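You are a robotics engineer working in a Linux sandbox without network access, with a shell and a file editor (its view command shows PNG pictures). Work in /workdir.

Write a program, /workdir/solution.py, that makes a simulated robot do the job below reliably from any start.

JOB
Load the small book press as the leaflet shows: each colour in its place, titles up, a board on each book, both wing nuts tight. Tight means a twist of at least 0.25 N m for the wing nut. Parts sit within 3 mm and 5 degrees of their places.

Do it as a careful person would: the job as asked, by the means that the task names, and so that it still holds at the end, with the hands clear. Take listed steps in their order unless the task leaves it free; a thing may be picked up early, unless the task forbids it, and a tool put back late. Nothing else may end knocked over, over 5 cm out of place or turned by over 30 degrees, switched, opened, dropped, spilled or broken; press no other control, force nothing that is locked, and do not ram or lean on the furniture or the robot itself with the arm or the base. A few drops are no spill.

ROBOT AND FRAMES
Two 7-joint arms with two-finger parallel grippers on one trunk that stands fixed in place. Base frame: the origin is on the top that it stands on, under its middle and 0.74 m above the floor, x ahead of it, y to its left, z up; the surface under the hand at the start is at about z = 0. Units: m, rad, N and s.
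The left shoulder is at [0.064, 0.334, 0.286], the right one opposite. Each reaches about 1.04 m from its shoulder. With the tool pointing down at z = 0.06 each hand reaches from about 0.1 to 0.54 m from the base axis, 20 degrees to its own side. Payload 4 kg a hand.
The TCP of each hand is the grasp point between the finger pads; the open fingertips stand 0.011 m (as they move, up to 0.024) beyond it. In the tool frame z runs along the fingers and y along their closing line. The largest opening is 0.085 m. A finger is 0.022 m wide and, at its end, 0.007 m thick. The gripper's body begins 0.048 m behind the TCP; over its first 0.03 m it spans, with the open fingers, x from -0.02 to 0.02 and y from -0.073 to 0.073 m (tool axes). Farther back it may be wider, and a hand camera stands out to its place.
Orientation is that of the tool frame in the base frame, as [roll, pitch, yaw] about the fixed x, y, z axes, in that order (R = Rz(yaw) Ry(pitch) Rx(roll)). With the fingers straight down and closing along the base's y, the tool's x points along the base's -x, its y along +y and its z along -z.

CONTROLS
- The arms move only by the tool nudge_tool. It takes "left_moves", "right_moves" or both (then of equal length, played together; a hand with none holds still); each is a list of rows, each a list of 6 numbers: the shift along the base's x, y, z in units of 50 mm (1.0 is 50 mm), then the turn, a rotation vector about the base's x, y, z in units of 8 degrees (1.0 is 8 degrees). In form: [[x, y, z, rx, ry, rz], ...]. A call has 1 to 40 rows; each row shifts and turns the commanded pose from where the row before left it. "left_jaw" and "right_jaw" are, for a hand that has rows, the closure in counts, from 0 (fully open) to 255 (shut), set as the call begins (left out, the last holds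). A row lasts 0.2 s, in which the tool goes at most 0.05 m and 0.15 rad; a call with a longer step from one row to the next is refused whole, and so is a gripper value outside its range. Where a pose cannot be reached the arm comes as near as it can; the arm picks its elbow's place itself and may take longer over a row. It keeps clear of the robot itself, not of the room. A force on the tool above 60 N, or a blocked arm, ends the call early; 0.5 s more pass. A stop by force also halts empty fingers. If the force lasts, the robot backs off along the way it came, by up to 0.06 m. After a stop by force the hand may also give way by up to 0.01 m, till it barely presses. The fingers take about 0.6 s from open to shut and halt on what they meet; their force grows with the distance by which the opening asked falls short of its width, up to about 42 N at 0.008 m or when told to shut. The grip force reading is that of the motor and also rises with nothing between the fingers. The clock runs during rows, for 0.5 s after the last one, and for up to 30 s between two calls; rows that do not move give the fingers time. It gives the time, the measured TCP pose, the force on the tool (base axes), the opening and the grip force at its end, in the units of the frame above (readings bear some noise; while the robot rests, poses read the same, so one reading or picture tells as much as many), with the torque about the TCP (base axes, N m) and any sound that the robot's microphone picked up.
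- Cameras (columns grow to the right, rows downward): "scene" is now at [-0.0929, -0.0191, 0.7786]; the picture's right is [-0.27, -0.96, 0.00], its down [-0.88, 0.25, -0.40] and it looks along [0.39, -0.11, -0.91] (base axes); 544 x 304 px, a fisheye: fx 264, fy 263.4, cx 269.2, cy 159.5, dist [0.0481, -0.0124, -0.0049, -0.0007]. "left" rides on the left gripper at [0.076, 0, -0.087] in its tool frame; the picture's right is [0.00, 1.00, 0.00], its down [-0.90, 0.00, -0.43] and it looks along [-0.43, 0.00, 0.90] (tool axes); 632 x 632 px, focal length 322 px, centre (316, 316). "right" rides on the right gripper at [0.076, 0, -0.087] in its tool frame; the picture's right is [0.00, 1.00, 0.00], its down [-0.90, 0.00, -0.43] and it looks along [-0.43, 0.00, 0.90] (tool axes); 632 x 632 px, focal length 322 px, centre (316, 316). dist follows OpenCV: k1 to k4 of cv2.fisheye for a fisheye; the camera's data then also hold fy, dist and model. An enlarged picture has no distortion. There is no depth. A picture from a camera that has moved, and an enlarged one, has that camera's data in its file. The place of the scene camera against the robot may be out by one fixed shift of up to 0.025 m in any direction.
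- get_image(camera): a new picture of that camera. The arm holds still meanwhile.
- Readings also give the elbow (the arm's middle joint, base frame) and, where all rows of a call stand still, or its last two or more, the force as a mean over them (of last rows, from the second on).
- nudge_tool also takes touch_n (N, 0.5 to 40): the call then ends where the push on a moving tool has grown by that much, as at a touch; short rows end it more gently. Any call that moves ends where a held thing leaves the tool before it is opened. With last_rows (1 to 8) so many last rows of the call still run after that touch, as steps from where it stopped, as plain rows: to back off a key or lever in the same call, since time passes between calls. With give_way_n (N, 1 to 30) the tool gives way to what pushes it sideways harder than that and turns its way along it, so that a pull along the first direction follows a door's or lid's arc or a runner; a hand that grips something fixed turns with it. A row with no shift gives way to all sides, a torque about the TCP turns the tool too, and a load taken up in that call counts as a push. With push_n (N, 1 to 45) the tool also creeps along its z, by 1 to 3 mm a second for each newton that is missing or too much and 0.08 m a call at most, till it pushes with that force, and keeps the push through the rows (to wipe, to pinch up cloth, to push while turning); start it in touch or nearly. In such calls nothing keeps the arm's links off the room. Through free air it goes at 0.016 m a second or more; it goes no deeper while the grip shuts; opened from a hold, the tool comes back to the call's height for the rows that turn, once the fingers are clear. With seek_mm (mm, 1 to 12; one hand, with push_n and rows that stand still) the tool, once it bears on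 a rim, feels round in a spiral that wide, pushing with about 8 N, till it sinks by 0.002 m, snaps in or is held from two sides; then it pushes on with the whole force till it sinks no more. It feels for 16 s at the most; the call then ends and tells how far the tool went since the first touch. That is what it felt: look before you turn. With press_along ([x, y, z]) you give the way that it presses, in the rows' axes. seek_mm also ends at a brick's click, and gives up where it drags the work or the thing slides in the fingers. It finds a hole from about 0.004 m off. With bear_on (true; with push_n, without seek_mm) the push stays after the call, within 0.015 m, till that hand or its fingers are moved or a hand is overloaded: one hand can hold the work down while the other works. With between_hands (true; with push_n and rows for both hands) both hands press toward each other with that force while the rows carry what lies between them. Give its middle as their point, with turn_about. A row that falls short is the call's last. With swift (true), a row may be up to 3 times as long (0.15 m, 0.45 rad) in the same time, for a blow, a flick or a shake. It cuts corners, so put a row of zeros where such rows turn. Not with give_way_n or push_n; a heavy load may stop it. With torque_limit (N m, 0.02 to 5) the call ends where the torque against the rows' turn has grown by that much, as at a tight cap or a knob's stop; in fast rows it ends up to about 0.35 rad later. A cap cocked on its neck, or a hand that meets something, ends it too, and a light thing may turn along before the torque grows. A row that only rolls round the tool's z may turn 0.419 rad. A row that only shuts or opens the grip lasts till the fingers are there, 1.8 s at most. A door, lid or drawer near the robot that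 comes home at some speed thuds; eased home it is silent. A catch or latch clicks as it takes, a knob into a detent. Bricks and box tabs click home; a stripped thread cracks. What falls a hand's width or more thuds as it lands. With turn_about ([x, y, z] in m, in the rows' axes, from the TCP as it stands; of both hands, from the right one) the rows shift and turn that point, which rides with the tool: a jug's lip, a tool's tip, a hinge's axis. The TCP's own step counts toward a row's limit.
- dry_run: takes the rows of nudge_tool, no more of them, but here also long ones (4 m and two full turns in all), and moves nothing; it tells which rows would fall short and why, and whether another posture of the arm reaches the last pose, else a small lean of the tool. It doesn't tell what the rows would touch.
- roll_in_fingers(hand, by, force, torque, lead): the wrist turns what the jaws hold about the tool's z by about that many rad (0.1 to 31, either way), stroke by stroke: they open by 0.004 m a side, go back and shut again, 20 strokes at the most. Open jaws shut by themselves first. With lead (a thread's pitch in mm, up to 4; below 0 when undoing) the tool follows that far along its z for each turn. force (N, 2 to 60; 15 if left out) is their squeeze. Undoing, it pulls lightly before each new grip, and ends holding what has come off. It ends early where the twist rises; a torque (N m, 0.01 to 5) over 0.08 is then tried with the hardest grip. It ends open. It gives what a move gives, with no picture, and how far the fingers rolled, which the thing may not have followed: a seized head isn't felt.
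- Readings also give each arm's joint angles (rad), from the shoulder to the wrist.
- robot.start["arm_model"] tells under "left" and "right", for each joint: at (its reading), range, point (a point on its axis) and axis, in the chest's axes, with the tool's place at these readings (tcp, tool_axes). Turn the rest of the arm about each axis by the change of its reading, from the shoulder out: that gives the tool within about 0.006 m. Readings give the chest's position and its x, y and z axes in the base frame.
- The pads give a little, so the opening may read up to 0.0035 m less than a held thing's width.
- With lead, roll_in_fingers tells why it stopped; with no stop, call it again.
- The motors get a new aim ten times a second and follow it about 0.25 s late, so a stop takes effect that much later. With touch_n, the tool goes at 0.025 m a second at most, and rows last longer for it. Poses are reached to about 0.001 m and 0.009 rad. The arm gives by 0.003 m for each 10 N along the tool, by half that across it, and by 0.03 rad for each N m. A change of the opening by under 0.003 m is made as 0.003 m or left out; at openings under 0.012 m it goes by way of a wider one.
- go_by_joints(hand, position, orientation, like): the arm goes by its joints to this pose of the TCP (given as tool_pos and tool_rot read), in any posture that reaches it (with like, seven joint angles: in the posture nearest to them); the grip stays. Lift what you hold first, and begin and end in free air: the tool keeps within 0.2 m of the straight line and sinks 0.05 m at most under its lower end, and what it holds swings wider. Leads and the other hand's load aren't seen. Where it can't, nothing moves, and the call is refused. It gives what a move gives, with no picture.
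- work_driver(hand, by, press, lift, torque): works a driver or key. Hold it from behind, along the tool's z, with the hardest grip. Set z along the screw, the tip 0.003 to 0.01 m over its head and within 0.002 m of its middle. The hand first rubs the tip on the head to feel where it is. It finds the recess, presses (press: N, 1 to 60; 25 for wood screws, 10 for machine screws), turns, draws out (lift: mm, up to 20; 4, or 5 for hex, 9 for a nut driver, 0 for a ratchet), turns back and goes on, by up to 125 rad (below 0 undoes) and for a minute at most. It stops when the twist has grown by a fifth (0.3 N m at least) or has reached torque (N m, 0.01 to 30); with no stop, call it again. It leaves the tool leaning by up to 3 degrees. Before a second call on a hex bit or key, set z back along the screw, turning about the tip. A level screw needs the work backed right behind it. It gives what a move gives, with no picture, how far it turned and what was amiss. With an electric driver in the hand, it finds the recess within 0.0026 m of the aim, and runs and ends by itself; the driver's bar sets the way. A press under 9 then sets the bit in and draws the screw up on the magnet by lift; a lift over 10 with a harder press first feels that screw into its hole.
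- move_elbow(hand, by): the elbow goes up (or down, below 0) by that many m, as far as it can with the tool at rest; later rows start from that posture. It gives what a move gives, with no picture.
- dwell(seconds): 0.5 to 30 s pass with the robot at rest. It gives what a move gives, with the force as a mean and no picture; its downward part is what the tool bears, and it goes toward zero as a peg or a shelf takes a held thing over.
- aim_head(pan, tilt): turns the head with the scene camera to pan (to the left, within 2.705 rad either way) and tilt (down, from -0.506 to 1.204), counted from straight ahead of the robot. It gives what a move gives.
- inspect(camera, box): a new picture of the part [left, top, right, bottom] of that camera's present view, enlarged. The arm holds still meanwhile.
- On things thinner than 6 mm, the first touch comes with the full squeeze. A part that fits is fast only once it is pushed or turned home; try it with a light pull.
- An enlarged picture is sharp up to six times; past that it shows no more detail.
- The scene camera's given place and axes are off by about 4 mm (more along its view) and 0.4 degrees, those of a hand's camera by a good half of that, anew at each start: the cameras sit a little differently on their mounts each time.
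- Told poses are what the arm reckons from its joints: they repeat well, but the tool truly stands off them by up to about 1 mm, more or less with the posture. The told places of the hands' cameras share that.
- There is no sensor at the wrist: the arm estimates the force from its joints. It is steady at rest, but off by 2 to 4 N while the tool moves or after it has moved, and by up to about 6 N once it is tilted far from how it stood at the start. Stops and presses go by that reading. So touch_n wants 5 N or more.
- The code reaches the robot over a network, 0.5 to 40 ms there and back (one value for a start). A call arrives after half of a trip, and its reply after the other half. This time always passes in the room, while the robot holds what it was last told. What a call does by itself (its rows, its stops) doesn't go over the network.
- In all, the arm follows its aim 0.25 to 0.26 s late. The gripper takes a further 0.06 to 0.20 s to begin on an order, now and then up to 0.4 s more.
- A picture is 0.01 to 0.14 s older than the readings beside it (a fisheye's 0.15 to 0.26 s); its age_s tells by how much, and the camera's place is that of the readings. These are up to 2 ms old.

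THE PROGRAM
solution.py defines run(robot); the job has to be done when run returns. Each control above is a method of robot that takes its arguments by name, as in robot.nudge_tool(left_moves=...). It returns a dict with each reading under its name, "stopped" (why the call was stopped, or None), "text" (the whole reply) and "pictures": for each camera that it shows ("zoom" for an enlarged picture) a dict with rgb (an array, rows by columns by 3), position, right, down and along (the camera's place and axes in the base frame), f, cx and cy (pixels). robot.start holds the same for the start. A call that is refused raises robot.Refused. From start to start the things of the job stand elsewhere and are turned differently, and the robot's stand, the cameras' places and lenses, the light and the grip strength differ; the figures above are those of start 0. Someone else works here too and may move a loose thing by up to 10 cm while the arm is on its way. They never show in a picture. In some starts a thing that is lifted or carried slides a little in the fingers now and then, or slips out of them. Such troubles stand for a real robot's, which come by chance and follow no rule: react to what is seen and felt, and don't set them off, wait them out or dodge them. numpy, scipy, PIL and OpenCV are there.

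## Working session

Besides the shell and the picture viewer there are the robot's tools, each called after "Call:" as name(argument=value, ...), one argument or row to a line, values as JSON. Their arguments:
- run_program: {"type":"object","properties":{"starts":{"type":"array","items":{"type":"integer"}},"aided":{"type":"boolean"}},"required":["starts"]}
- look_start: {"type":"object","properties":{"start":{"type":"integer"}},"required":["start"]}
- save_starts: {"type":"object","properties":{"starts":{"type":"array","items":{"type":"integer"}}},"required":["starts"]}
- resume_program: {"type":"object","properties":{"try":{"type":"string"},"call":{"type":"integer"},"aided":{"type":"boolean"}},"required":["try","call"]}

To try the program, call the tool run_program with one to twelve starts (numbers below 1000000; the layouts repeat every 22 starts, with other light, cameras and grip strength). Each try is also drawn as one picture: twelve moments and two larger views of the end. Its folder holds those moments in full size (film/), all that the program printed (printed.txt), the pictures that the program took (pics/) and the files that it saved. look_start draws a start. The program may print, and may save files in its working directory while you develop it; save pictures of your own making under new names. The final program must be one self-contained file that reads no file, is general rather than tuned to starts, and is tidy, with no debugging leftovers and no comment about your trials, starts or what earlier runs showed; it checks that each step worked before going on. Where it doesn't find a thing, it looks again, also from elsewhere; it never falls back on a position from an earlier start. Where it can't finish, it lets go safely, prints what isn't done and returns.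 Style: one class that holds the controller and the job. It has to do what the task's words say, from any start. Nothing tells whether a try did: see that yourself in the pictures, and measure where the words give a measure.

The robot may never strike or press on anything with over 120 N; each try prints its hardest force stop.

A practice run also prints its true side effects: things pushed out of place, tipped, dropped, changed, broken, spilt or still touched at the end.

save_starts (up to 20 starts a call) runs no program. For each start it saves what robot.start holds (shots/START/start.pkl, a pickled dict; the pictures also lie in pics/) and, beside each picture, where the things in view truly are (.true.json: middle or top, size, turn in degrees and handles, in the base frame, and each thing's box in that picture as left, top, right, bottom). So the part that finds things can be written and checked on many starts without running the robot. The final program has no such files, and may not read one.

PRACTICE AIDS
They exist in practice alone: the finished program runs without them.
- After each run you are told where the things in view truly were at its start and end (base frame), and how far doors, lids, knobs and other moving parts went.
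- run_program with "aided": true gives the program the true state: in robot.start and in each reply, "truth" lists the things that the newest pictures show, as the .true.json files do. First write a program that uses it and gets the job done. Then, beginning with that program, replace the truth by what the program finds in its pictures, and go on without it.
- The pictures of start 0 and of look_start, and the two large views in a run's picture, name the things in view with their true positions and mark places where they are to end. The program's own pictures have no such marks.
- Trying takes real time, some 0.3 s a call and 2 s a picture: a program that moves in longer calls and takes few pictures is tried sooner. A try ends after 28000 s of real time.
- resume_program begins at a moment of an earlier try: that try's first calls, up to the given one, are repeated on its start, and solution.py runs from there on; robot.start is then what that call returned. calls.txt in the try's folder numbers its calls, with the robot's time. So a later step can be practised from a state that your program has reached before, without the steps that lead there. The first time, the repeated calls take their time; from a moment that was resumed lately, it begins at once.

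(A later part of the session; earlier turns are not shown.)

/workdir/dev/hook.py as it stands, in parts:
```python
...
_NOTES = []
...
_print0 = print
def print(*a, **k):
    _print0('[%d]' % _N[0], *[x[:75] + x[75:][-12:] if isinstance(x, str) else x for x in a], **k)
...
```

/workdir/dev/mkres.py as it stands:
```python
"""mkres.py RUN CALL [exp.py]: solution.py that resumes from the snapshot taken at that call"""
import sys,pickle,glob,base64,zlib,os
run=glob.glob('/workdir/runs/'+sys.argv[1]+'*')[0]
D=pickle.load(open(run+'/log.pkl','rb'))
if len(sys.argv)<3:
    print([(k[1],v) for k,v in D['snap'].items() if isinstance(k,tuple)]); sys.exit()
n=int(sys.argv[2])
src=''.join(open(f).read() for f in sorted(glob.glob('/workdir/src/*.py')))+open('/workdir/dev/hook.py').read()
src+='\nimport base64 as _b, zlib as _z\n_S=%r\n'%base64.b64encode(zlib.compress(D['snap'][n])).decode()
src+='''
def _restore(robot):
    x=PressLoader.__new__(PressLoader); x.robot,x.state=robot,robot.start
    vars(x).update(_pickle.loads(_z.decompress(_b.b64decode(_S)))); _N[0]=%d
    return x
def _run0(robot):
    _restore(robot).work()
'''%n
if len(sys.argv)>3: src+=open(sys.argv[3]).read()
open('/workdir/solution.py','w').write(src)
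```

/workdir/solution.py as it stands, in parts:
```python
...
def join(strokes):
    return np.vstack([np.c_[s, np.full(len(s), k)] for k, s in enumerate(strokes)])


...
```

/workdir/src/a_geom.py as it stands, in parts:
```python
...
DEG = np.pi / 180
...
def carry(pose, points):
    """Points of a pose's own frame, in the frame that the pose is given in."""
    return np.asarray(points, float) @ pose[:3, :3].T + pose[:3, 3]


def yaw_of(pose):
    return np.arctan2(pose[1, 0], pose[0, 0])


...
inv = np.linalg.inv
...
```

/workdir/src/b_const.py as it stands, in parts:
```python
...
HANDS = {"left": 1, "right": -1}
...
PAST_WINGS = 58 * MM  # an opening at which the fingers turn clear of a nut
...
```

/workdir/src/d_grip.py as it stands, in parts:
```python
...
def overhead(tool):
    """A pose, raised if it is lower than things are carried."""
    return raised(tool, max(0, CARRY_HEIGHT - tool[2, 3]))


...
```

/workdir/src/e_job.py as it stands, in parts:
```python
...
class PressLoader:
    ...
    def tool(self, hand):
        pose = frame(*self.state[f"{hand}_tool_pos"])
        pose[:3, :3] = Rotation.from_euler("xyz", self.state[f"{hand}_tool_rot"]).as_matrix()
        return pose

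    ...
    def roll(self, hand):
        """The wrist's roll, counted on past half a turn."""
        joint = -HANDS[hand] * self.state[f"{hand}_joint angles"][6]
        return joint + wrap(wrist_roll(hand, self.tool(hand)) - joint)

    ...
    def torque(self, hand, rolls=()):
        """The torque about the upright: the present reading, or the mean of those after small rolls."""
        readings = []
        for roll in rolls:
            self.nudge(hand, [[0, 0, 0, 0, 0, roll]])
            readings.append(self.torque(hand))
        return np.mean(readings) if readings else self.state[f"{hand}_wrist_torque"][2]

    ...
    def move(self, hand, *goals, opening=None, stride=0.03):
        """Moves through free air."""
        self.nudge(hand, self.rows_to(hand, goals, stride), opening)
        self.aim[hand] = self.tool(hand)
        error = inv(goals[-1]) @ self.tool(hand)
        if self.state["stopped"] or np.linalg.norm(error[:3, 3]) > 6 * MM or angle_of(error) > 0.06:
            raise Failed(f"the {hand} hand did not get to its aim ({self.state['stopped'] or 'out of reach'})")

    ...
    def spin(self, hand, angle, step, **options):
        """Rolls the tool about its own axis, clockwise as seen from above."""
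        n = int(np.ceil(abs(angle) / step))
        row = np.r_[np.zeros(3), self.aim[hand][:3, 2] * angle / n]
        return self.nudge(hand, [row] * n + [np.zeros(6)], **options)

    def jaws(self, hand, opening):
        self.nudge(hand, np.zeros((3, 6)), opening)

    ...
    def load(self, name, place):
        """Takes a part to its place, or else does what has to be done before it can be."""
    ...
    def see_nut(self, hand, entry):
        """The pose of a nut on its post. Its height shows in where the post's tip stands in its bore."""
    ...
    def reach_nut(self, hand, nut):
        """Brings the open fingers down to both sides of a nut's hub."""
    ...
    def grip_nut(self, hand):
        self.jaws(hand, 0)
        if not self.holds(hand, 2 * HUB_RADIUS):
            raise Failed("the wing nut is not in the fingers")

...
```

View /workdir/dev/m.png

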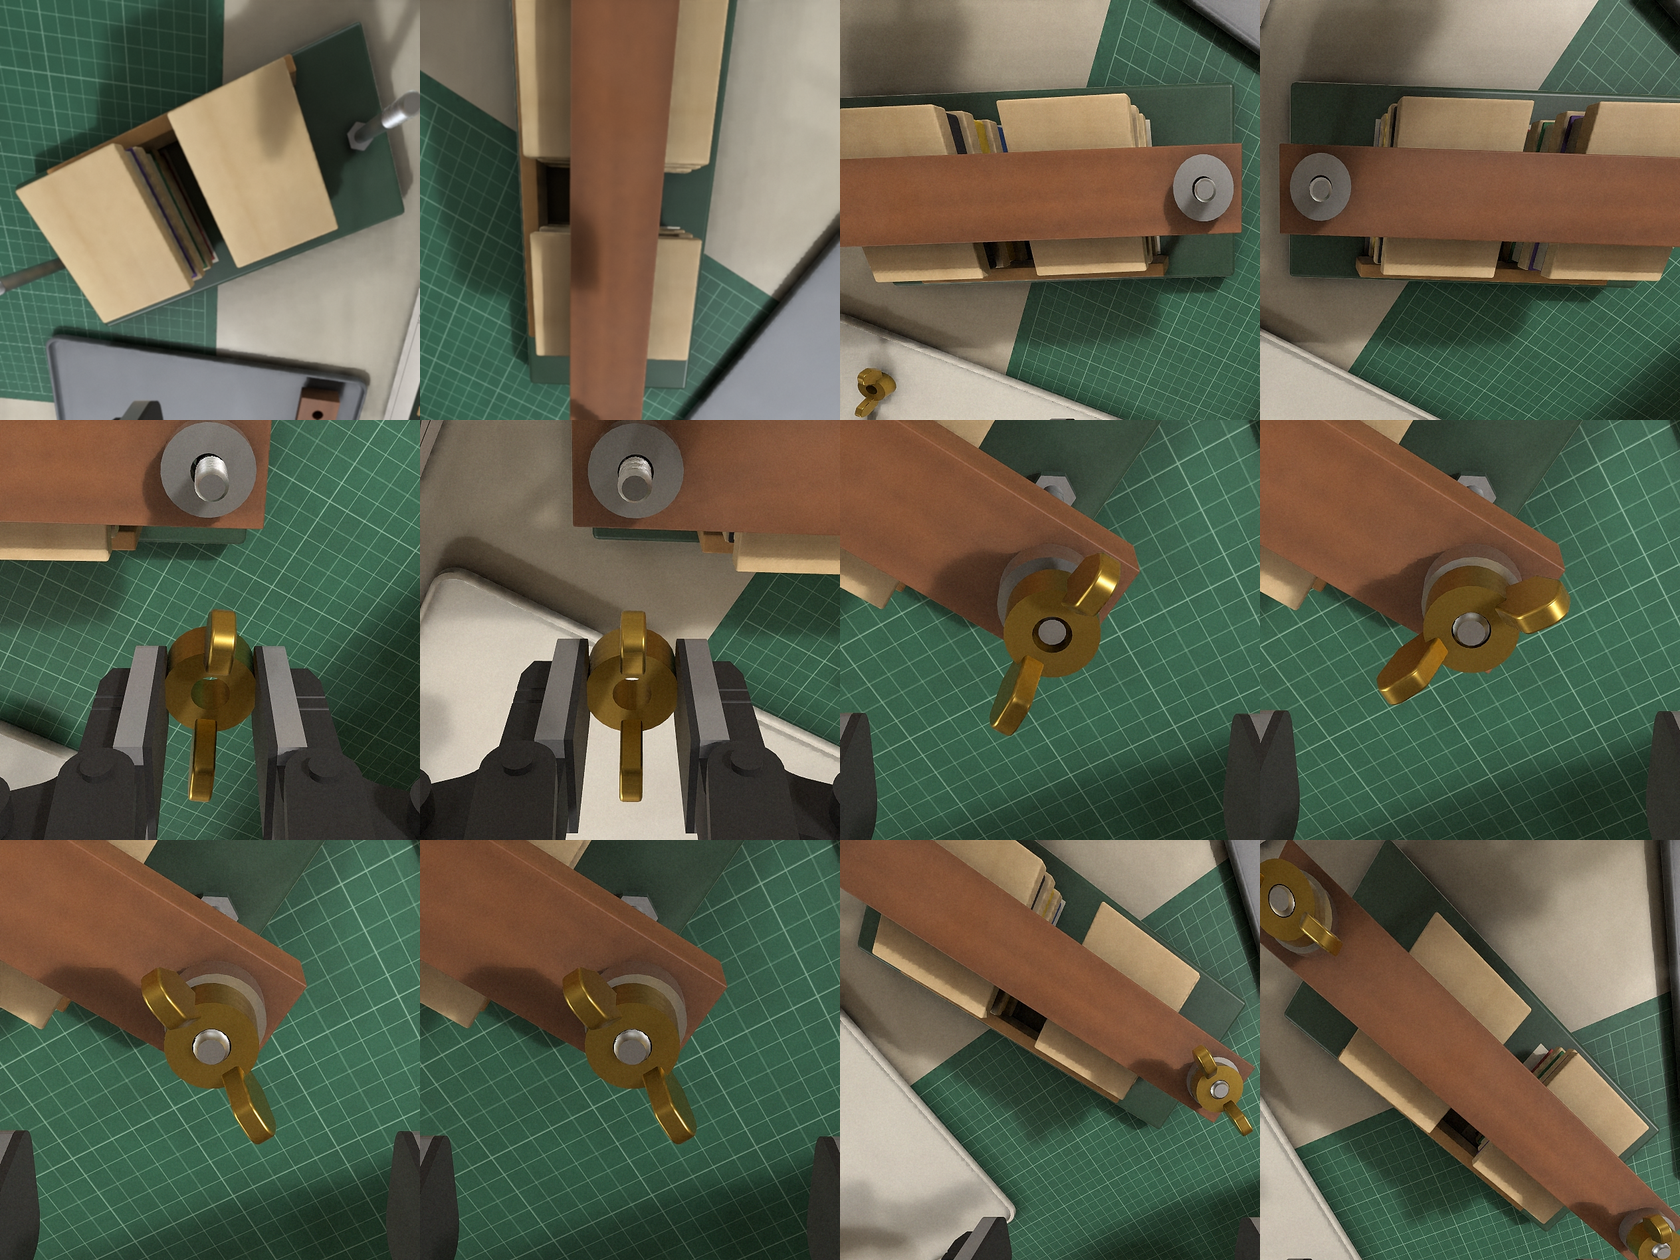

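```bash
cd /workdir && cat > dev/x6.py <<'E'
_TL=[]
def _things(r):
    T=r['truth']; return T['things'] if isinstance(T,dict) else T
class _Spy2:
    def __init__(s,robot,cam): s._r=robot; s.start=robot.start; s.Refused=robot.Refused; s.cam=cam
    def __getattr__(s,name):
        f=getattr(s._r,name)
        def call(**a):
            r=f(**a)
            t=s._r._r.get_image(camera=s.cam) if name in('nudge_tool',) and _N[0]%2==0 else None
            _TL.append((_N[0],name,a,{k:v for k,v in r.items() if k not in('pictures','text')},t and _things(t)))
            return r
        return call
def _run0(robot):
    x=_restore(robot); x.robot=_Spy2(robot,'right')
    try: x.run()
    finally: _pickle.dump(_TL,open('tl.pkl','wb'))
E
python3 dev/mkres.py 058_start99 544 dev/x6.py; sed -n 540,550p runs/058_start99/calls.txt | cut -c1-200
```

```text
540 1046.8 s nudge_tool
541 1047.5 s nudge_tool
542 1050.2 s nudge_tool
543 1051.7 s nudge_tool
544 1053.1 s nudge_tool
545 1055.6 s nudge_tool
546 1055.6 s inspect
547 1057.3 s nudge_tool
548 1059.0 s nudge_tool
549 1062.0 s nudge_tool
550 1062.9 s nudge_tool
```

Call:
resume_program(
  try="058_start99",
  call=544,
  aided=true,
)

```text
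start 99: the program ran to its end; ended at 1384 s after 314 calls; force stops 0; side effects: none; picture: runs/059_start99/film.png
truly, at the start (base frame, m): small book press middle [0.339, -0.132, 0.066], turned 28.0 degrees; miniature book middle [0.349, 0.156, 0.011], turned -87.0 degrees; pressing board middle [0.253, -0.31, 0.009], turned -95.0 degrees; miniature book middle [0.25, 0.237, 0.011], turned -92.0 degrees; pressing board middle [0.249, -0.392, 0.009], turned -92.0 degrees; miniature book middle [0.252, 0.073, 0.011], turned -88.0 degrees; pressing board middle [0.245, -0.474, 0.009], turned -90.0 degrees; miniature book middle [0.35, 0.074, 0.011], turned -87.0 degrees; pressing board middle [0.351, -0.315, 0.009], turned -95.0 degrees; miniature book middle [0.251, 0.155, 0.011], turned -92.0 degrees; pressing board middle [0.347, -0.397, 0.009], turned -92.0 degrees; miniature book middle [0.348, 0.238, 0.011], turned -88.0 degrees; pressing board middle [0.343, -0.479, 0.009], turned -90.0 degrees; press beam middle [0.43, -0.401, 0.013], turned -93.0 degrees; steel collar middle [0.429, 0.182, 0.009], turned -89.0 degrees; steel collar middle [0.429, 0.132, 0.009], turned -89.0 degrees
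truly, at the end (base frame, m): small book press middle [0.339, -0.131, 0.066], turned 27.0 degrees; miniature book middle [0.302, -0.15, 0.029], turned 28.0 degrees; pressing board middle [0.374, -0.112, 0.086], turned 28.0 degrees; miniature book middle [0.376, -0.113, 0.029], turned 27.0 degrees; pressing board middle [0.302, -0.151, 0.063], turned 27.0 degrees; miniature book middle [0.302, -0.15, 0.052], turned 27.0 degrees; pressing board middle [0.301, -0.151, 0.086], turned 28.0 degrees; miniature book middle [0.376, -0.113, 0.052], turned 27.0 degrees; pressing board middle [0.376, -0.113, 0.063], turned 28.0 degrees; miniature book middle [0.301, -0.15, 0.075], turned 27.0 degrees; pressing board middle [0.375, -0.113, 0.04], turned 28.0 degrees; miniature book middle [0.376, -0.112, 0.075], turned 27.0 degrees; pressing board middle [0.302, -0.151, 0.04], turned 28.0 degrees; press beam middle [0.338, -0.131, 0.1], turned 28.0 degrees; steel collar middle [0.248, -0.178, 0.113], turned -122.0 degrees; steel collar middle [0.429, -0.085, 0.113], turned -122.0 degrees
[762] The press is loaded and both wing nuts are tight.
g3.3@118 | g2.8@115 | g0.7@93 | g-0.1@179 | g-0.5@73 | T0.57 | g-0.2@174 | T0.72 | g-0.7@64 | T1.28 | boa -0.9,-0.1/0.1/0.84 | boa -1.2,0.6/0.3/1.00 least confirms []
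calls 762 cpu 6
```

```bash
cd /workdir && python3 - <<'E'
import pickle,numpy as np
T=pickle.load(open('runs/059_start99/tl.pkl','rb'))
for n,name,a,r,t in T[:14]:
    tr=r.get('truth'); 
    if isinstance(tr,dict): tr=tr['things']
    print(n,name,r.get('clock'),None if tr is None else len(tr),None if t is None else len(t))
print(T[3][4] and T[3][4][:3])
L=pickle.load(open('runs/058_start99/log.pkl','rb'))
for n,name,a,r in L['log']:
    if n>545:
        if name=='nudge_tool':
            h='left' if 'left_moves' in a else 'right'
            m=np.array(a[h+'_moves']); s=m.sum(0)
            if 'torque_limit' in a and 575<n<655: print(n,r['clock'],'turn %.2f'%(s[5]*8*np.pi/180),'z %.1f'%(r[h+'_tool_pos'][2]*1e3),'yaw %.2f'%r[h+'_tool_rot'][2],r[h+'_contact_force'],r[h+'_wrist_torque'],(r['stopped'] or '')[:90])
        elif n<660: print(n,name)
E
```

```text
545 nudge_tool 1055.6 16 None
546 inspect None 16 None
547 nudge_tool 1057.2 16 None
548 nudge_tool 1058.9 16 16
549 nudge_tool 1061.9 16 None
550 nudge_tool 1062.8 16 16
551 nudge_tool 1063.8 16 None
552 nudge_tool 1064.7 16 16
553 nudge_tool 1065.7 16 None
554 nudge_tool 1067.2 16 16
555 nudge_tool 1068.0 16 None
556 nudge_tool 1070.5 16 16
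557 nudge_tool 1072.1 16 None
558 nudge_tool 1076.1 16 16
[{'name': 'small book press', 'centre': [0.339, -0.132, 0.066], 'size': [0.24, 0.11, 0.132], 'yaw': 28.0, 'tilt': 0, 'foot_top_z': [0.0, 0.132]}, {'name': 'miniature book', 'centre': [0.302, -0.15, 0.029], 'size': [0.052, 0.072, 0.014], 'yaw': 28.0, 'tilt': 0, 'foot_top_z': [0.022, 0.036]}, {'name': 'pressing board', 'centre': [0.375, -0.112, 0.086], 'size': [0.056, 0.074, 0.009], 'yaw': 28.0, 'tilt': 0, 'foot_top_z': [0.081, 0.09]}]
546 inspect
577 inspect
588 1135.6 turn -1.28 z 147.1 yaw -2.42 [3.8, 0.8, 0.9] [-0.31, 0.18, 0.1] 
593 1147.2 turn -3.14 z 146.7 yaw -2.42 [0.5, -0.4, -1.2] [-0.49, 0.05, 0.14] 
598 1158.6 turn -3.14 z 146.2 yaw -2.42 [0.9, -0.7, -0.1] [-0.35, 0.25, 0.17] 
603 1170.2 turn -3.14 z 145.6 yaw -2.43 [0.4, 0.3, 0.5] [-0.41, 0.04, 0.2] 
608 1181.9 turn -3.06 z 144.7 yaw -2.34 [0.3, -0.5, -0.4] [-0.31, -0.05, 0.18] 
612 inspect
618 1201.0 turn -1.24 z 144.9 yaw -2.80 [3.2, 0.1, 0.5] [-0.32, -0.04, 0.07] 
623 1213.2 turn -3.14 z 144.5 yaw -2.80 [1.0, 2.4, -1.5] [-0.48, -0.07, 0.13] 
628 1225.9 turn -3.14 z 143.8 yaw -2.78 [-1.9, 2.2, 1.4] [-0.13, -0.13, 0.44] 
633 1235.2 turn -2.18 z 143.6 yaw -0.55 [-1.6, 0.5, 0.7] [-0.23, -0.21, 0.86] stopped in row 6 (left hand): the torque grew by the amount asked; the commanded pose is n
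637 inspect
648 1256.7 turn -3.22 z 144.0 yaw 0.08 [0.8, 1.8, -0.9] [-0.5, 0.01, 0.02] stopped in row 6 (left hand): the torque grew by the amount asked; the commanded pose is n
652 inspect
```

```bash
cd /workdir && cat > dev/mkreplay.py <<'E'
"""mkreplay.py RUN FROM TO: solution.py that repeats the logged calls after FROM, logging the truth"""
import sys,pickle,glob,base64,zlib
run=glob.glob('/workdir/runs/'+sys.argv[1]+'*')[0]
D=pickle.load(open(run+'/log.pkl','rb'))
a,b=int(sys.argv[2]),int(sys.argv[3])
calls=[(n,name,arg) for n,name,arg,r in D['log'] if a<n<=b and name!='dry_run']
src='''import pickle,zlib,base64
C=pickle.loads(zlib.decompress(base64.b64decode(%r)))
def run(robot):
    TL=[]
    for n,name,a in C:
        r=getattr(robot,name)(**a)
        TL.append((n,name,a,{k:v for k,v in r.items() if k not in('pictures','text')},None))
    pickle.dump(TL,open('tl.pkl','wb'))
'''%base64.b64encode(zlib.compress(pickle.dumps(calls))).decode()
open('/workdir/solution.py','w').write(src)
E
python3 dev/mkreplay.py 058_start99 544 755
cat > dev/tl.py <<'E'
import pickle,numpy as np,sys,glob
T=pickle.load(open(glob.glob('/workdir/runs/'+sys.argv[1]+'*')[0]+'/tl.pkl','rb'))
last=None
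for n,name,a,r,t in T:
    tr=t or r.get('truth')
    if isinstance(tr,dict): tr=tr['things']
    if not tr: continue
    P=[x for x in tr if x['name']=='small book press']
    if not P: continue
    P=P[0]; c=np.array(P['centre'][:2]); y=np.radians(P['yaw']); R=np.array([[np.cos(y),np.sin(y)],[-np.sin(y),np.cos(y)]])
    S=[x for x in tr if x['name'] in('miniature book','pressing board')]
    rows=[]
    for x in S:
        p=R@(np.array(x['centre'][:2])-c)*1e3; s=np.sign(p[0]); rows.append((s,x['centre'][2],p[0]-42*s,p[1],(x['yaw']-P['yaw']+90)%180-90))
    rows.sort(); key=tuple((round(x[2]),round(x[3])) for x in rows)
    h='left' if 'left_moves' in a else 'right'
    if last is None or len(key)!=len(last) or np.abs(np.array(key)-np.array(last)).max()>1 or name=='inspect':
        print(n,r.get('clock'),'w%.0f'%(1e3*r.get(h+'_grip_width',0)),'tq' if 'torque_limit' in a else '  ',' '.join('%d,%d'%k for k in key[:6]),'|',' '.join('%d,%d'%k for k in key[6:]),'yaw',int(max(abs(x[4]) for x in rows)),P['yaw'])
        last=key
E
```

```text
(no output)
```

Call:
resume_program(
  try="058_start99",
  call=544,
  aided=true,
)

```text
start 99: the program ran to its end; ended at 1373 s after 211 calls; force stops 0; side effects: none; picture: runs/060_start99/film.png
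truly, at the start (base frame, m): small book press middle [0.339, -0.132, 0.066], turned 28.0 degrees; miniature book middle [0.349, 0.156, 0.011], turned -87.0 degrees; pressing board middle [0.253, -0.31, 0.009], turned -95.0 degrees; miniature book middle [0.25, 0.237, 0.011], turned -92.0 degrees; pressing board middle [0.249, -0.392, 0.009], turned -92.0 degrees; miniature book middle [0.252, 0.073, 0.011], turned -88.0 degrees; pressing board middle [0.245, -0.474, 0.009], turned -90.0 degrees; miniature book middle [0.35, 0.074, 0.011], turned -87.0 degrees; pressing board middle [0.351, -0.315, 0.009], turned -95.0 degrees; miniature book middle [0.251, 0.155, 0.011], turned -92.0 degrees; pressing board middle [0.347, -0.397, 0.009], turned -92.0 degrees; miniature book middle [0.348, 0.238, 0.011], turned -88.0 degrees; pressing board middle [0.343, -0.479, 0.009], turned -90.0 degrees; press beam middle [0.43, -0.401, 0.013], turned -93.0 degrees; steel collar middle [0.429, 0.182, 0.009], turned -89.0 degrees; steel collar middle [0.429, 0.132, 0.009], turned -89.0 degrees
truly, at the end (base frame, m): small book press middle [0.339, -0.131, 0.066], turned 27.0 degrees; miniature book middle [0.299, -0.157, 0.029], turned 28.0 degrees; pressing board middle [0.375, -0.112, 0.086], turned 28.0 degrees; miniature book middle [0.376, -0.112, 0.029], turned 27.0 degrees; pressing board middle [0.298, -0.158, 0.063], turned 28.0 degrees; miniature book middle [0.299, -0.157, 0.052], turned 27.0 degrees; pressing board middle [0.3, -0.153, 0.086], turned 28.0 degrees; miniature book middle [0.376, -0.112, 0.052], turned 27.0 degrees; pressing board middle [0.376, -0.113, 0.063], turned 28.0 degrees; miniature book middle [0.299, -0.154, 0.075], turned 27.0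 degrees; pressing board middle [0.375, -0.112, 0.04], turned 27.0 degrees; miniature book middle [0.376, -0.112, 0.075], turned 27.0 degrees; pressing board middle [0.298, -0.158, 0.04], turned 28.0 degrees; press beam middle [0.339, -0.131, 0.099], turned 28.0 degrees; steel collar middle [0.248, -0.179, 0.113], turned -122.0 degrees; steel collar middle [0.429, -0.085, 0.113], turned -122.0 degrees
```

```bash
cd /workdir && python3 dev/tl.py 060; echo; python3 dev/tl.py 059
```

```text
545 1055.8 w58    1,1 0,1 1,1 0,1 1,1 0,1 | 0,-1 -1,0 0,-1 0,-1 0,0 -1,1 yaw 1 28.0
546 None w0    1,1 0,1 1,1 0,1 1,1 0,1 | 0,-1 -1,0 0,-1 0,-1 0,0 -1,1 yaw 1 28.0
577 None w0    1,1 0,1 1,1 0,1 0,2 0,1 | 0,-1 -1,0 0,-1 0,-1 0,0 -1,1 yaw 1 28.0
612 None w0    0,1 0,0 0,1 0,0 0,1 0,0 | 0,-1 -1,0 0,-1 -1,-1 0,-1 -1,0 yaw 1 28.0
637 None w0    0,0 -1,-1 0,0 0,-1 0,0 -1,-1 | 0,0 -1,1 0,0 -1,-1 0,0 -1,1 yaw 1 27.0
652 None w0    0,0 -1,-1 0,0 -1,-1 0,0 -1,-1 | 0,0 -1,1 0,0 -1,-1 0,0 -1,1 yaw 1 27.0
675 1283.9 w21    -1,-1 -3,-2 -1,-1 -2,-2 -1,-1 -1,-1 | 0,0 -1,1 0,0 -1,-1 0,0 -1,1 yaw 1 27.0
679 1287.5 w21    -3,-2 -3,-3 -2,-2 -3,-3 -2,-1 -1,-1 | 0,0 -1,1 0,0 -1,-1 0,0 -1,1 yaw 1 27.0
685 None w0    -3,-2 -3,-3 -2,-2 -3,-3 -2,-1 -1,-1 | 0,0 -1,1 0,0 -1,-1 0,0 -1,1 yaw 1 27.0
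706 1316.7 w21    -3,-3 -5,-3 -3,-3 -4,-4 -3,-2 -1,-1 | 0,0 -1,1 0,0 -1,-1 0,0 -1,1 yaw 1 27.0
710 1320.4 w21    -5,-3 -5,-4 -4,-4 -5,-4 -3,-2 -2,-1 | 0,0 -1,1 0,0 -1,-1 0,0 -1,1 yaw 1 27.0
718 None w0    -5,-3 -5,-5 -4,-4 -5,-4 -3,-2 -2,-1 | 0,0 -1,1 0,0 -1,-1 0,0 -1,1 yaw 1 27.0
741 1353.1 w21    -5,-4 -6,-6 -5,-4 -6,-6 -4,-2 -3,-2 | 0,0 -1,1 0,0 -1,-1 0,0 -1,1 yaw 1 27.0
751 None w0    -5,-5 -7,-5 -5,-5 -7,-5 -4,-2 -3,-2 | 0,0 -1,1 0,0 -1,-1 0,0 -1,1 yaw 1 27.0
753 None w0    -5,-5 -7,-5 -5,-5 -7,-5 -4,-2 -3,-2 | 0,0 -1,1 0,0 -1,-1 0,0 -1,1 yaw 1 27.0

545 1055.6 w58    1,1 0,1 1,1 0,1 1,1 0,1 | 0,-1 -1,0 0,-1 0,-1 0,0 -1,1 yaw 1 28.0
546 None w0    1,1 0,1 1,1 0,1 1,1 0,1 | 0,-1 -1,0 0,-1 0,-1 0,0 -1,1 yaw 1 28.0
581 None w0    1,1 0,1 1,1 0,1 0,2 0,1 | 0,-1 -1,0 0,-1 0,-1 0,0 -1,1 yaw 1 28.0
622 None w0    1,1 0,1 1,1 0,1 0,2 0,1 | 0,-1 -1,0 0,-1 0,-1 0,0 -1,1 yaw 1 28.0
643 1242.3 w21 tq 0,0 0,-1 0,0 0,-1 0,0 -1,-1 | -1,-1 -2,0 0,0 -1,-1 0,0 -2,1 yaw 1 27.0
648 None w0    0,0 0,-1 0,0 0,-1 0,0 -1,-1 | -1,-1 -2,0 0,0 -1,-1 0,0 -2,1 yaw 1 27.0
660 None w0    0,0 0,-1 0,0 0,-1 0,0 -1,-1 | -1,-1 -2,0 0,0 -1,-1 0,0 -2,1 yaw 1 27.0
671 1281.6 w21    1,1 0,1 1,1 0,1 0,2 0,1 | 0,-1 -1,0 0,-1 0,-1 0,0 -2,1 yaw 1 28.0
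684 1293.9 w21    0,0 0,-1 0,0 0,-1 0,0 -1,-1 | -1,-1 -2,0 -1,-1 -1,-1 0,0 -2,1 yaw 1 27.0
694 None w0    0,0 0,-1 0,0 0,-1 0,0 -1,-1 | -1,-1 -2,0 -1,-1 -1,-1 0,0 -2,1 yaw 1 27.0
725 None w0    1,1 0,0 1,1 0,0 0,1 0,0 | 0,0 -1,1 0,0 0,0 0,1 -1,1 yaw 1 27.0
758 None w0    0,0 0,-1 0,0 0,-1 0,0 -1,-1 | -1,-1 -2,0 -1,-1 -1,-1 0,0 -2,1 yaw 1 27.0
760 None w0    0,0 0,-1 0,0 0,-1 0,0 -1,-1 | -1,-1 -2,0 -1,-1 -1,-1 0,0 -2,1 yaw 1 27.0
```

```bash
cd /workdir && python3 - <<'E'
import pickle,numpy as np
L=pickle.load(open('runs/058_start99/log.pkl','rb'))
for n,name,a,r in L['log']:
    if 612<n<720:
        if name=='nudge_tool':
            h='left' if 'left_moves' in a else 'right'
            m=np.array(a[h+'_moves']); s=m.sum(0)
            if n<640 or 652<n<686: print(n,r['clock'],len(m),'w%.0f'%(r[h+'_grip_width']*1e3),'turn %.2f'%(s[5]*8*np.pi/180),'z %.1f'%(r[h+'_tool_pos'][2]*1e3),'yaw %.2f'%r[h+'_tool_rot'][2],r[h+'_contact_force'],r[h+'_wrist_torque'][2],'TQ' if 'torque_limit' in a else '',(r['stopped'] or '')[:20])
E
ls runs/058_start99/film | head -20; grep -n "def nut_on_post" -A48 src/d_find.py
```

```text
613 1190.7 3 w58 turn 0.00 z 199.1 yaw -0.52 [-0.3, 1.6, -0.3] 0.15  
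614 1193.2 10 w58 turn -1.04 z 199.4 yaw -1.56 [0.0, 2.1, -0.9] 0.16  
615 1196.2 12 w58 turn 0.00 z 145.3 yaw -1.56 [0.7, 1.6, -0.8] 0.06  
616 1198.1 3 w21 turn 0.00 z 145.1 yaw -1.55 [1.1, 2.5, -0.7] 0.12  
617 1198.8 1 w21 turn 0.00 z 145.1 yaw -1.55 [1.0, 2.7, -0.7] 0.12  
618 1201.0 8 w21 turn -1.24 z 144.9 yaw -2.80 [3.2, 0.1, 0.5] 0.07 TQ 
619 1202.5 3 w58 turn 0.00 z 144.8 yaw -2.80 [0.7, 1.6, 0.3] 0.05  
620 1206.4 9 w58 turn 3.14 z 144.8 yaw 0.35 [1.0, 1.5, 0.0] 0.1  
621 1208.1 3 w21 turn 0.00 z 145.2 yaw 0.35 [0.7, 2.2, -0.4] 0.08  
622 1208.9 1 w21 turn 0.00 z 145.2 yaw 0.35 [0.7, 2.4, -0.3] 0.06  
623 1213.2 17 w21 turn -3.14 z 144.5 yaw -2.80 [1.0, 2.4, -1.5] 0.13 TQ 
624 1214.7 3 w58 turn 0.00 z 144.5 yaw -2.80 [0.9, 2.2, -1.5] 0.15  
625 1218.3 9 w58 turn 3.14 z 144.6 yaw 0.35 [0.4, 2.5, -0.6] 0.11  
626 1220.1 3 w21 turn 0.00 z 144.6 yaw 0.35 [1.0, 1.3, -0.1] 0.11  
627 1220.8 1 w21 turn 0.00 z 144.6 yaw 0.35 [1.0, 1.1, -0.1] 0.1  
628 1225.9 17 w21 turn -3.14 z 143.8 yaw -2.78 [-1.9, 2.2, 1.4] 0.44 TQ 
629 1227.5 3 w58 turn 0.00 z 143.8 yaw -2.79 [-1.6, 1.2, 0.2] 0.06  
630 1231.2 9 w58 turn 3.14 z 144.3 yaw 0.35 [0.2, 0.6, 0.3] 0.19  
631 1232.7 3 w21 turn 0.00 z 144.2 yaw 0.36 [-1.5, 1.7, 1.1] 0.34  
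632 1233.4 1 w21 turn 0.00 z 144.2 yaw 0.36 [-1.1, 1.8, 0.8] 0.37  
633 1235.2 12 w21 turn -2.18 z 143.6 yaw -0.55 [-1.6, 0.5, 0.7] 0.86 TQ stopped in row 6 (le
634 1236.7 3 w58 turn 0.00 z 143.7 yaw -0.57 [-0.2, 1.5, 0.7] 0.22  
635 1238.0 4 w58 turn -0.00 z 190.5 yaw -0.57 [0.0, 1.9, -1.3] 0.13  
636 1240.6 10 w58 turn 0.42 z 200.1 yaw -0.15 [0.7, 2.4, 0.9] 0.11  
638 1242.2 3 w58 turn 0.00 z 200.3 yaw -0.15 [0.6, 2.5, 1.0] 0.1  
639 1244.5 9 w58 turn 0.95 z 200.3 yaw 0.80 [1.9, 0.1, 0.7] 0.01  
653 1263.8 3 w58 turn 0.00 z 199.3 yaw -0.52 [0.2, 2.5, -0.9] 0.05  
654 1265.7 7 w58 turn 0.61 z 199.4 yaw 0.09 [1.4, 1.1, -0.5] 0.1  
655 1268.8 13 w58 turn -0.00 z 142.9 yaw 0.09 [0.6, 2.4, 0.2] 0.21  
656 1269.8 2 w58 turn -0.00 z 143.8 yaw 0.09 [0.0, 2.8, -1.1] 0.22  
657 1270.7 2 w58 turn -0.00 z 143.7 yaw 0.09 [0.3, 2.3, -1.0] 0.23  
658 1271.6 2 w58 turn -0.00 z 143.8 yaw 0.09 [-0.1, 2.2, -1.1] 0.2  
659 1272.5 2 w58 turn -0.00 z 143.9 yaw 0.09 [0.8, 3.4, -0.5] 0.16  
660 1273.5 2 w58 turn 0.00 z 143.5 yaw 0.09 [0.5, 2.1, -0.7] 0.11  
661 1274.2 1 w58 turn 0.03 z 143.6 yaw 0.12 [0.3, 1.1, 0.0] 0.1  
662 1274.9 1 w58 turn -0.03 z 143.4 yaw 0.09 [-0.9, 1.3, 0.5] 0.04  
663 1275.7 1 w58 turn 0.03 z 143.5 yaw 0.12 [-1.2, 1.2, -0.2] 0.05  
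664 1276.4 1 w58 turn -0.03 z 143.1 yaw 0.09 [-1.6, 2.4, -0.3] 0.09  
665 1277.1 1 w58 turn 0.03 z 143.3 yaw 0.12 [-0.2, 2.3, 0.0] 0.07  
666 1277.8 1 w58 turn -0.03 z 143.1 yaw 0.09 [-0.8, 0.9, 0.7] 0.09  
667 1279.6 3 w21 turn 0.00 z 143.2 yaw 0.09 [-1.2, -1.7, 1.4] 0.14  
668 1280.5 2 w21 turn -0.06 z 143.2 yaw 0.04 [-0.1, -2.6, 0.8] 0.2  
669 1281.4 2 w21 turn -0.06 z 143.2 yaw -0.03 [0.6, -3.2, 0.1] 0.25  
670 1282.4 2 w21 turn -0.06 z 143.2 yaw -0.09 [-1.0, -1.4, 1.5] 0.13  
671 1283.3 2 w20 turn -0.06 z 143.2 yaw -0.15 [0.3, -3.5, 1.5] 0.23  
672 1284.2 2 w20 turn -0.06 z 143.2 yaw -0.20 [-0.1, -3.1, 1.2] 0.3  
673 1285.2 2 w20 turn -0.06 z 143.2 yaw -0.26 [-0.4, -2.8, 1.0] 0.41  
674 1286.1 2 w21 turn -0.06 z 143.2 yaw -0.32 [-1.8, -1.6, 1.2] 0.38  
675 1287.0 2 w21 turn -0.06 z 143.2 yaw -0.39 [-0.8, -1.3, 2.5] 0.3  
676 1288.0 2 w21 turn -0.06 z 143.1 yaw -0.45 [-0.6, -2.1, 1.2] 0.22  
677 1288.9 2 w21 turn -0.06 z 143.1 yaw -0.50 [-0.2, -1.2, 0.9] 0.32  
678 1289.8 2 w21 turn -0.06 z 143.1 yaw -0.54 [-2.0, -1.9, 0.7] 0.89  
679 1290.5 1 w21 turn 0.00 z 143.1 yaw -0.55 [-1.6, -2.2, 0.8] 0.8  
680 1291.3 1 w21 turn 0.00 z 143.1 yaw -0.55 [-0.4, -1.9, 0.9] 0.95  
681 1292.0 1 w21 turn 0.00 z 143.1 yaw -0.55 [-1.0, -1.7, 0.8] 0.89  
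682 1293.9 3 w58 turn 0.00 z 143.2 yaw -0.55 [-0.6, 2.5, 0.1] 0.22  
683 1295.3 4 w58 turn -0.00 z 189.7 yaw -0.57 [0.3, 2.3, -0.4] 0.19  
684 1297.8 10 w58 turn 0.42 z 199.1 yaw -0.15 [-0.4, 1.2, 0.7] 0.2  
00_0s.png
01_43s.png
02_98s.png
03_147s.png
04_213s.png
05_345s.png
06_480s.png
07_733s.png
08_859s.png
09_1006s.png
10_1238s.png
11_1379s.png
449:def nut_on_post(view, seat):
450-    """The pose of a nut on the post of a seat, if there is one. Its height follows from where the
451-    post's tip shows in its bore."""
452-    guesses = [pose @ frame(yaw=yaw * DEG) for rise in (0, 4 * MM) for yaw in (-10, 0, 10)
453-               for _, pose in search(view, part_stencil("nut"), seat[2, 3] + rise, seat[:2, 3], 6 * MM, 1)]
454-    nuts = [measure([view], "nut", pose, [0.002, 0.002, 0.003, 0.002, 0.002, 0.2], 2 * MM) for pose in guesses]
455-    nut = max(nuts, key=lambda nut: nut.merit, default=None)
456-    if nut is None or nut.merit < 0.8 * SURE:
457-        return None
458-    hub, top = carry(nut.pose, [0, 0, HUB_HEIGHT]), seat[2, 3] + POST_TOP - NUT_SEAT
459-    ray = (view.camera[:3, 3] - hub) / (view.camera[2, 3] - hub[2])
460-    tips = [fit([view], frame(*(hub + ray * rise)[:2], top), lambda eye: join([arc(TIP_RADIUS, 0)]),
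461-                [0.001, 0.001] + [1e-6] * 4, 0.7 * MM) for rise in np.arange(-4, 4.1, 0.5) * MM]
462-    tip = max(tips, key=lambda tip: tip.support)
463-    if tip.support > 0.7:
464-        hub = hub + ray * ((tip.pose[:2, 3] - hub[:2]) @ ray[:2]) / (ray[:2] @ ray[:2])
465-    return frame(*hub[:2], hub[2] - HUB_HEIGHT, yaw_of(nut.pose))
```

```bash
cd /workdir && cat > dev/xlib.py <<'E'
def _things(r):
    T=r['truth']; return T['things'] if isinstance(T,dict) else T
def _layers(x):
    tr=_things(x.state); 
    S=[t for t in tr if t['name'] in('miniature book','pressing board')]
    P=x.press['left']; out=[]
    for t in S:
        p=carry(inv(P),t['centre']); out.append((np.sign(p[0]),p[2],p[0]*1e3-42*np.sign(p[0]),p[1]*1e3))
    return np.array(sorted(out))[:,2:]
def _fmt(a): return ' '.join('%.0f,%.0f'%tuple(k+0.0) for k in np.rint(a[:6]))+' | '+' '.join('%.0f,%.0f'%tuple(k+0.0) for k in np.rint(a[6:]))
def _hold(x,hand,i,turn,secs=20,tag=''):
    """turn nut i by so many rad, then hold it"""
    entry=x.loaded[i-2]; nut=x.see_nut(hand,entry); x.reach_nut(hand,nut)
    if turn:
        if turn>0 and x.roll(hand)-turn-0.62<-2.6: x.spin(hand,-np.pi,0.4)
        if turn<0 and x.roll(hand)-turn+0.62>2.6: x.spin(hand,np.pi,0.4)
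        x.spin(hand,0.58*np.sign(turn),0.3)
    idle=x.torque(hand,[0.03,-0.03]); a=_layers(x)
    x.grip_nut(hand)
    if turn: x.spin(hand,turn+0.04*np.sign(turn),0.4)
    t=x.torque(hand,[0]*2)-idle
    x.state=x.robot.dwell(seconds=secs)
    b=_layers(x)
    x.jaws(hand,PAST_WINGS); x.move(hand,overhead(x.aim[hand]),stride=0.02)
    _print0(tag,'nut',i,'yaw %.0f'%(yaw_of(nut)/DEG%180),'turn %.1f T %.2f'%(turn,t),'moved',_fmt(b-a) if len(a)==len(b) else '?')
def _begin(robot):
    x=_restore(robot); x.aim={h:x.tool(h) for h in HANDS}; return x
E
cat dev/xlib.py > dev/x7.py; cat >> dev/x7.py <<'E'
def _run0(robot):
    x=_begin(robot); h='left'
    _hold(x,h,0,0,15)
    _hold(x,h,0,-0.5,15)
    _hold(x,h,0,-0.5,15)
    _hold(x,h,0,-0.5,15)
    _hold(x,h,1,0.5,15)
    _hold(x,h,0,-0.5,15)
    _hold(x,h,1,0.5,15)
    _hold(x,h,1,0.5,15)
    _hold(x,h,1,0.5,15)
    _hold(x,h,1,0.5,15)
    _hold(x,h,1,0.5,15)
    _NOTES.clear()
E
python3 dev/mkres.py 058_start99 544 dev/x7.py
```

```text
(no output)
```

Call:
resume_program(
  try="058_start99",
  call=652,
  aided=true,
)

```text
start 99: the program ran to its end; ended at 1680 s after 193 calls; force stops 0; side effects: none; picture: runs/061_start99/film.png
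truly, at the start (base frame, m): small book press middle [0.339, -0.132, 0.066], turned 28.0 degrees; miniature book middle [0.349, 0.156, 0.011], turned -87.0 degrees; pressing board middle [0.253, -0.31, 0.009], turned -95.0 degrees; miniature book middle [0.25, 0.237, 0.011], turned -92.0 degrees; pressing board middle [0.249, -0.392, 0.009], turned -92.0 degrees; miniature book middle [0.252, 0.073, 0.011], turned -88.0 degrees; pressing board middle [0.245, -0.474, 0.009], turned -90.0 degrees; miniature book middle [0.35, 0.074, 0.011], turned -87.0 degrees; pressing board middle [0.351, -0.315, 0.009], turned -95.0 degrees; miniature book middle [0.251, 0.155, 0.011], turned -92.0 degrees; pressing board middle [0.347, -0.397, 0.009], turned -92.0 degrees; miniature book middle [0.348, 0.238, 0.011], turned -88.0 degrees; pressing board middle [0.343, -0.479, 0.009], turned -90.0 degrees; press beam middle [0.43, -0.401, 0.013], turned -93.0 degrees; steel collar middle [0.429, 0.182, 0.009], turned -89.0 degrees; steel collar middle [0.429, 0.132, 0.009], turned -89.0 degrees
truly, at the end (base frame, m): small book press middle [0.339, -0.131, 0.066], turned 27.0 degrees; miniature book middle [0.299, -0.154, 0.029], turned 27.0 degrees; pressing board middle [0.375, -0.112, 0.086], turned 27.0 degrees; miniature book middle [0.376, -0.113, 0.029], turned 26.0 degrees; pressing board middle [0.299, -0.155, 0.063], turned 27.0 degrees; miniature book middle [0.3, -0.154, 0.052], turned 26.0 degrees; pressing board middle [0.3, -0.151, 0.086], turned 27.0 degrees; miniature book middle [0.376, -0.113, 0.052], turned 26.0 degrees; pressing board middle [0.376, -0.113, 0.063], turned 27.0 degrees; miniature book middle [0.3, -0.152, 0.075], turned 26.0 degrees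; pressing board middle [0.375, -0.113, 0.04], turned 27.0 degrees; miniature book middle [0.376, -0.112, 0.075], turned 26.0 degrees; pressing board middle [0.299, -0.155, 0.04], turned 27.0 degrees; press beam middle [0.339, -0.131, 0.1], turned 27.0 degrees; steel collar middle [0.43, -0.086, 0.113], turned -123.0 degrees; wing nut middle [0.247, -0.176, 0.13], turned 125.0 degrees
 nut 0 yaw 5 turn 0.0 T 0.05 moved -4,-3 -3,-3 -4,-3 -4,-3 -2,-1 0,-1 | 0,0 0,0 0,0 0,0 0,0 0,0
 nut 0 yaw 5 turn -0.5 T -0.23 moved 0,-1 -1,0 0,-1 0,-1 0,-1 0,0 | 0,0 0,0 0,0 0,0 0,0 0,0
 nut 0 yaw 36 turn -0.5 T -0.15 moved 0,0 0,0 0,0 0,0 0,0 0,0 | 0,0 0,0 0,0 0,0 0,0 0,0
 nut 0 yaw 66 turn -0.5 T -0.11 moved 0,0 0,0 0,0 0,0 0,0 0,0 | 0,0 0,0 0,0 0,0 0,0 0,0
 nut 1 yaw 32 turn 0.5 T 0.42 moved 0,0 0,0 0,0 0,0 0,0 0,0 | 0,0 0,0 0,0 0,0 0,0 0,0
 nut 0 yaw 96 turn -0.5 T -0.12 moved 0,0 0,0 0,0 0,0 0,0 0,0 | 0,0 0,0 0,0 0,0 0,0 0,0
 nut 1 yaw 2 turn 0.5 T 0.85 moved 0,0 0,0 0,0 0,0 0,0 0,0 | 0,0 0,0 0,0 0,0 0,0 0,0
 nut 1 yaw 153 turn 0.5 T 0.95 moved 0,0 1,0 0,0 0,0 0,0 0,0 | 0,0 0,0 0,0 0,0 0,0 0,0
 nut 1 yaw 124 turn 0.5 T 1.11 moved 0,0 0,0 0,0 0,0 0,0 0,0 | 0,0 0,0 0,0 0,0 0,0 0,0
 nut 1 yaw 98 turn 0.5 T 1.73 moved 0,0 0,0 0,0 0,0 0,0 0,0 | 0,0 0,0 0,0 0,0 0,0 0,0
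 nut 1 yaw 77 turn 0.5 T 2.06 moved 0,1 0,1 0,1 0,1 0,1 0,1 | 0,-1 0,-1 0,-1 0,0 0,0 0,0
 least confirms []
calls 737 cpu 5
```

```bash
cd /workdir && python3 - <<'E'
import glob,re,pickle,numpy as np
for d in sorted(glob.glob('runs/05[238]*')+glob.glob('runs/04*')):
    try: t=open(d+'/printed.txt').read(); L=pickle.load(open(d+'/log.pkl','rb'))
    except Exception: continue
    g=re.findall(r'g(-?[\d.]+)@(\d+)|T(-?[\d.]+)',t)
    if not g or not L.get('reviews'): continue
    P=L['reviews'][-1][3]; y=np.degrees(np.arctan2(P[1,0],P[0,0]))
    print(d[5:].ljust(13),' '.join('%s@%d'%(a,(int(b)-y)%180) if a else 'T'+c for a,b,c in g)[:130])
E
```

```text
041_start45   2.9@89 2.8@103 0.4@150 T-0.00 -0.6@13 T0.20 0.1@47 T0.55 -0.4@91 T0.78 -0.1@162 T0.71
041_start48   3.2@90 2.8@177 0.1@62 T0.07 -0.0@96 T0.54 -1.0@141 T0.20 -0.7@31 T0.57 -0.5@72 T1.33 0.3@31 T0.79
041_start55   3.4@103 2.9@106 -0.1@32 T0.30 0.0@5 T0.36 0.5@146 T0.55 -0.2@117 T0.67 -0.3@144 T0.79
049_start67   -0.0@140 -0.5@66 2.1@107 1.7@66 4.6@110 4.5@66 1.3@113 6.6@68 5.1@103 4.9@79 4.9@105 5.1@94 5.0@114 5.0@113 2.7@119 5.2@111 5.1@12
052_start77   3.3@89 2.6@90 0.7@69 0.2@35 -0.8@150 T0.82 0.2@1 T0.46 -0.7@150 T0.82
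052_start78   3.3@87 2.7@86 0.6@49 -0.0@179 -0.3@140 T0.70 -0.7@33 T0.54 -0.2@140 T0.67
052_start79   3.2@17 2.8@13 0.9@24 -0.1@89 -0.7@109 T0.56 -0.1@69 T0.82 -0.8@89 T0.95
052_start80   3.2@176 2.6@179 0.8@162 -0.4@127 -0.9@48 T1.24 0.0@104 T0.82 -0.9@48 T0.87
052_start81   3.3@92 2.6@86 0.6@71 0.1@21 0.6@111 T0.82 -0.5@58 T0.67 -0.0@111 T1.18
052_start82   3.2@1 2.7@0 0.7@173 -0.7@78 -0.1@39 T1.01 -0.7@117 T0.63 -0.2@38 T0.74
052_start89   3.3@90 2.7@90 0.7@74 -0.1@171 -0.2@128 T0.68 -0.3@135 T0.50 -0.3@127 T0.92
053_start83   3.3@96 2.7@106 0.7@82 0.2@30 -0.1@147 T0.62 -0.3@43 T1.09 -0.1@146 T0.84
053_start84   3.3@87 2.8@90 0.5@57 -0.5@163 -0.9@16 T0.87 -0.8@156 T0.62 -0.7@16 T0.80
053_start85   3.2@96 2.6@104 0.7@103 0.2@66 -0.3@87 T0.74 -0.3@81 T0.70 -0.7@87 T0.73
053_start86   3.3@89 2.8@92 0.7@75 0.0@162 -0.6@58 T0.87 -0.6@142 T0.54 -0.6@58 T0.88
053_start88   3.3@1 2.8@3 0.7@165 -0.6@77 -0.3@25 T0.82 -0.4@89 T0.91 -0.3@24 T0.93
053_start90   3.2@1 2.7@179 0.7@13 -0.0@106 -1.2@73 T1.12 -0.6@87 T0.76 -0.9@73 T0.83
053_start91   3.3@3 2.8@178 0.7@152 0.3@56 -0.3@62 T0.46 -0.7@138 T1.01 -0.3@61 T0.73
053_start92   3.3@106 2.7@0 0.7@70 -0.0@86 3.7@144 -0.4@101 T0.68 -0.2@135 T0.88 -0.6@102 T1.14
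053_start93   3.3@105 2.5@106 0.7@87 0.3@98 -0.6@105 T0.66 -0.2@98 T0.74 -0.2@104 T0.72
053_start94   3.2@101 2.8@89 0.7@89 0.1@164 -0.4@26 T0.92 -0.0@149 T0.71 -0.4@27 T0.80
053_start95   3.2@7 2.8@3 0.7@179 -0.2@74 -0.3@44 T0.82 -0.5@85 T0.97 -0.6@42 T0.60
058_start100  3.3@90 2.8@90 0.6@58 -0.8@149 -0.1@145 T0.84 -0.5@54 T0.63 -0.2@146 T0.56
058_start101  3.2@0 2.6@0 0.8@171 0.0@134 -0.9@64 T1.13 0.2@81 T0.44 -1.1@64 T0.91 0.2@80 T0.73 -0.9@64 T0.77
058_start102  3.3@12 2.5@3 0.7@172 0.4@147 -0.9@36 T0.99 0.0@114 T0.60 -0.8@36 T0.93
058_start103  3.3@93 2.9@103 0.8@73 0.2@143 -0.5@58 T0.79 0.4@128 T0.87 -0.4@58 T0.81
058_start104  3.2@179 2.6@1 0.7@0 -0.7@112 -0.3@24 T0.67 -0.2@159 T0.58 -0.3@24 T0.86
058_start105  3.2@88 2.8@89 0.7@96 -0.1@160 -0.2@111 T1.19 -0.6@45 T0.52 -0.1@110 T0.64
058_start106  3.2@90 2.8@92 0.8@94 0.2@152 -0.2@133 T0.87 -0.5@38 T0.61 -0.3@132 T0.83
058_start107  3.2@95 2.8@91 0.6@80 -0.2@161 -0.7@40 T0.96 -0.2@158 T0.50 -0.7@40 T0.95
058_start96   3.3@7 2.3@179 0.7@158 -0.6@19 -0.8@164 T0.97 0.2@176 T0.54 -1.2@146 T1.02
058_start97   3.3@5 2.8@1 0.7@0 -0.6@79 -0.8@44 T0.92 -0.6@94 T0.78 -0.8@43 T0.69
058_start98   3.2@95 2.7@0 0.7@80 0.0@82 -0.8@7 T0.84 -0.0@68 T0.73 -0.9@6 T0.96 -0.6@7 -0.2@65 1.5@154 2.4@64 0.8@95 -0.1@77 -0.8@13 T0.68 -0.4
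058_start99   3.3@90 2.6@86 0.6@63 0.5@18 -0.9@157 T0.81 0.4@4 T0.66 -1.2@156 T0.61
```

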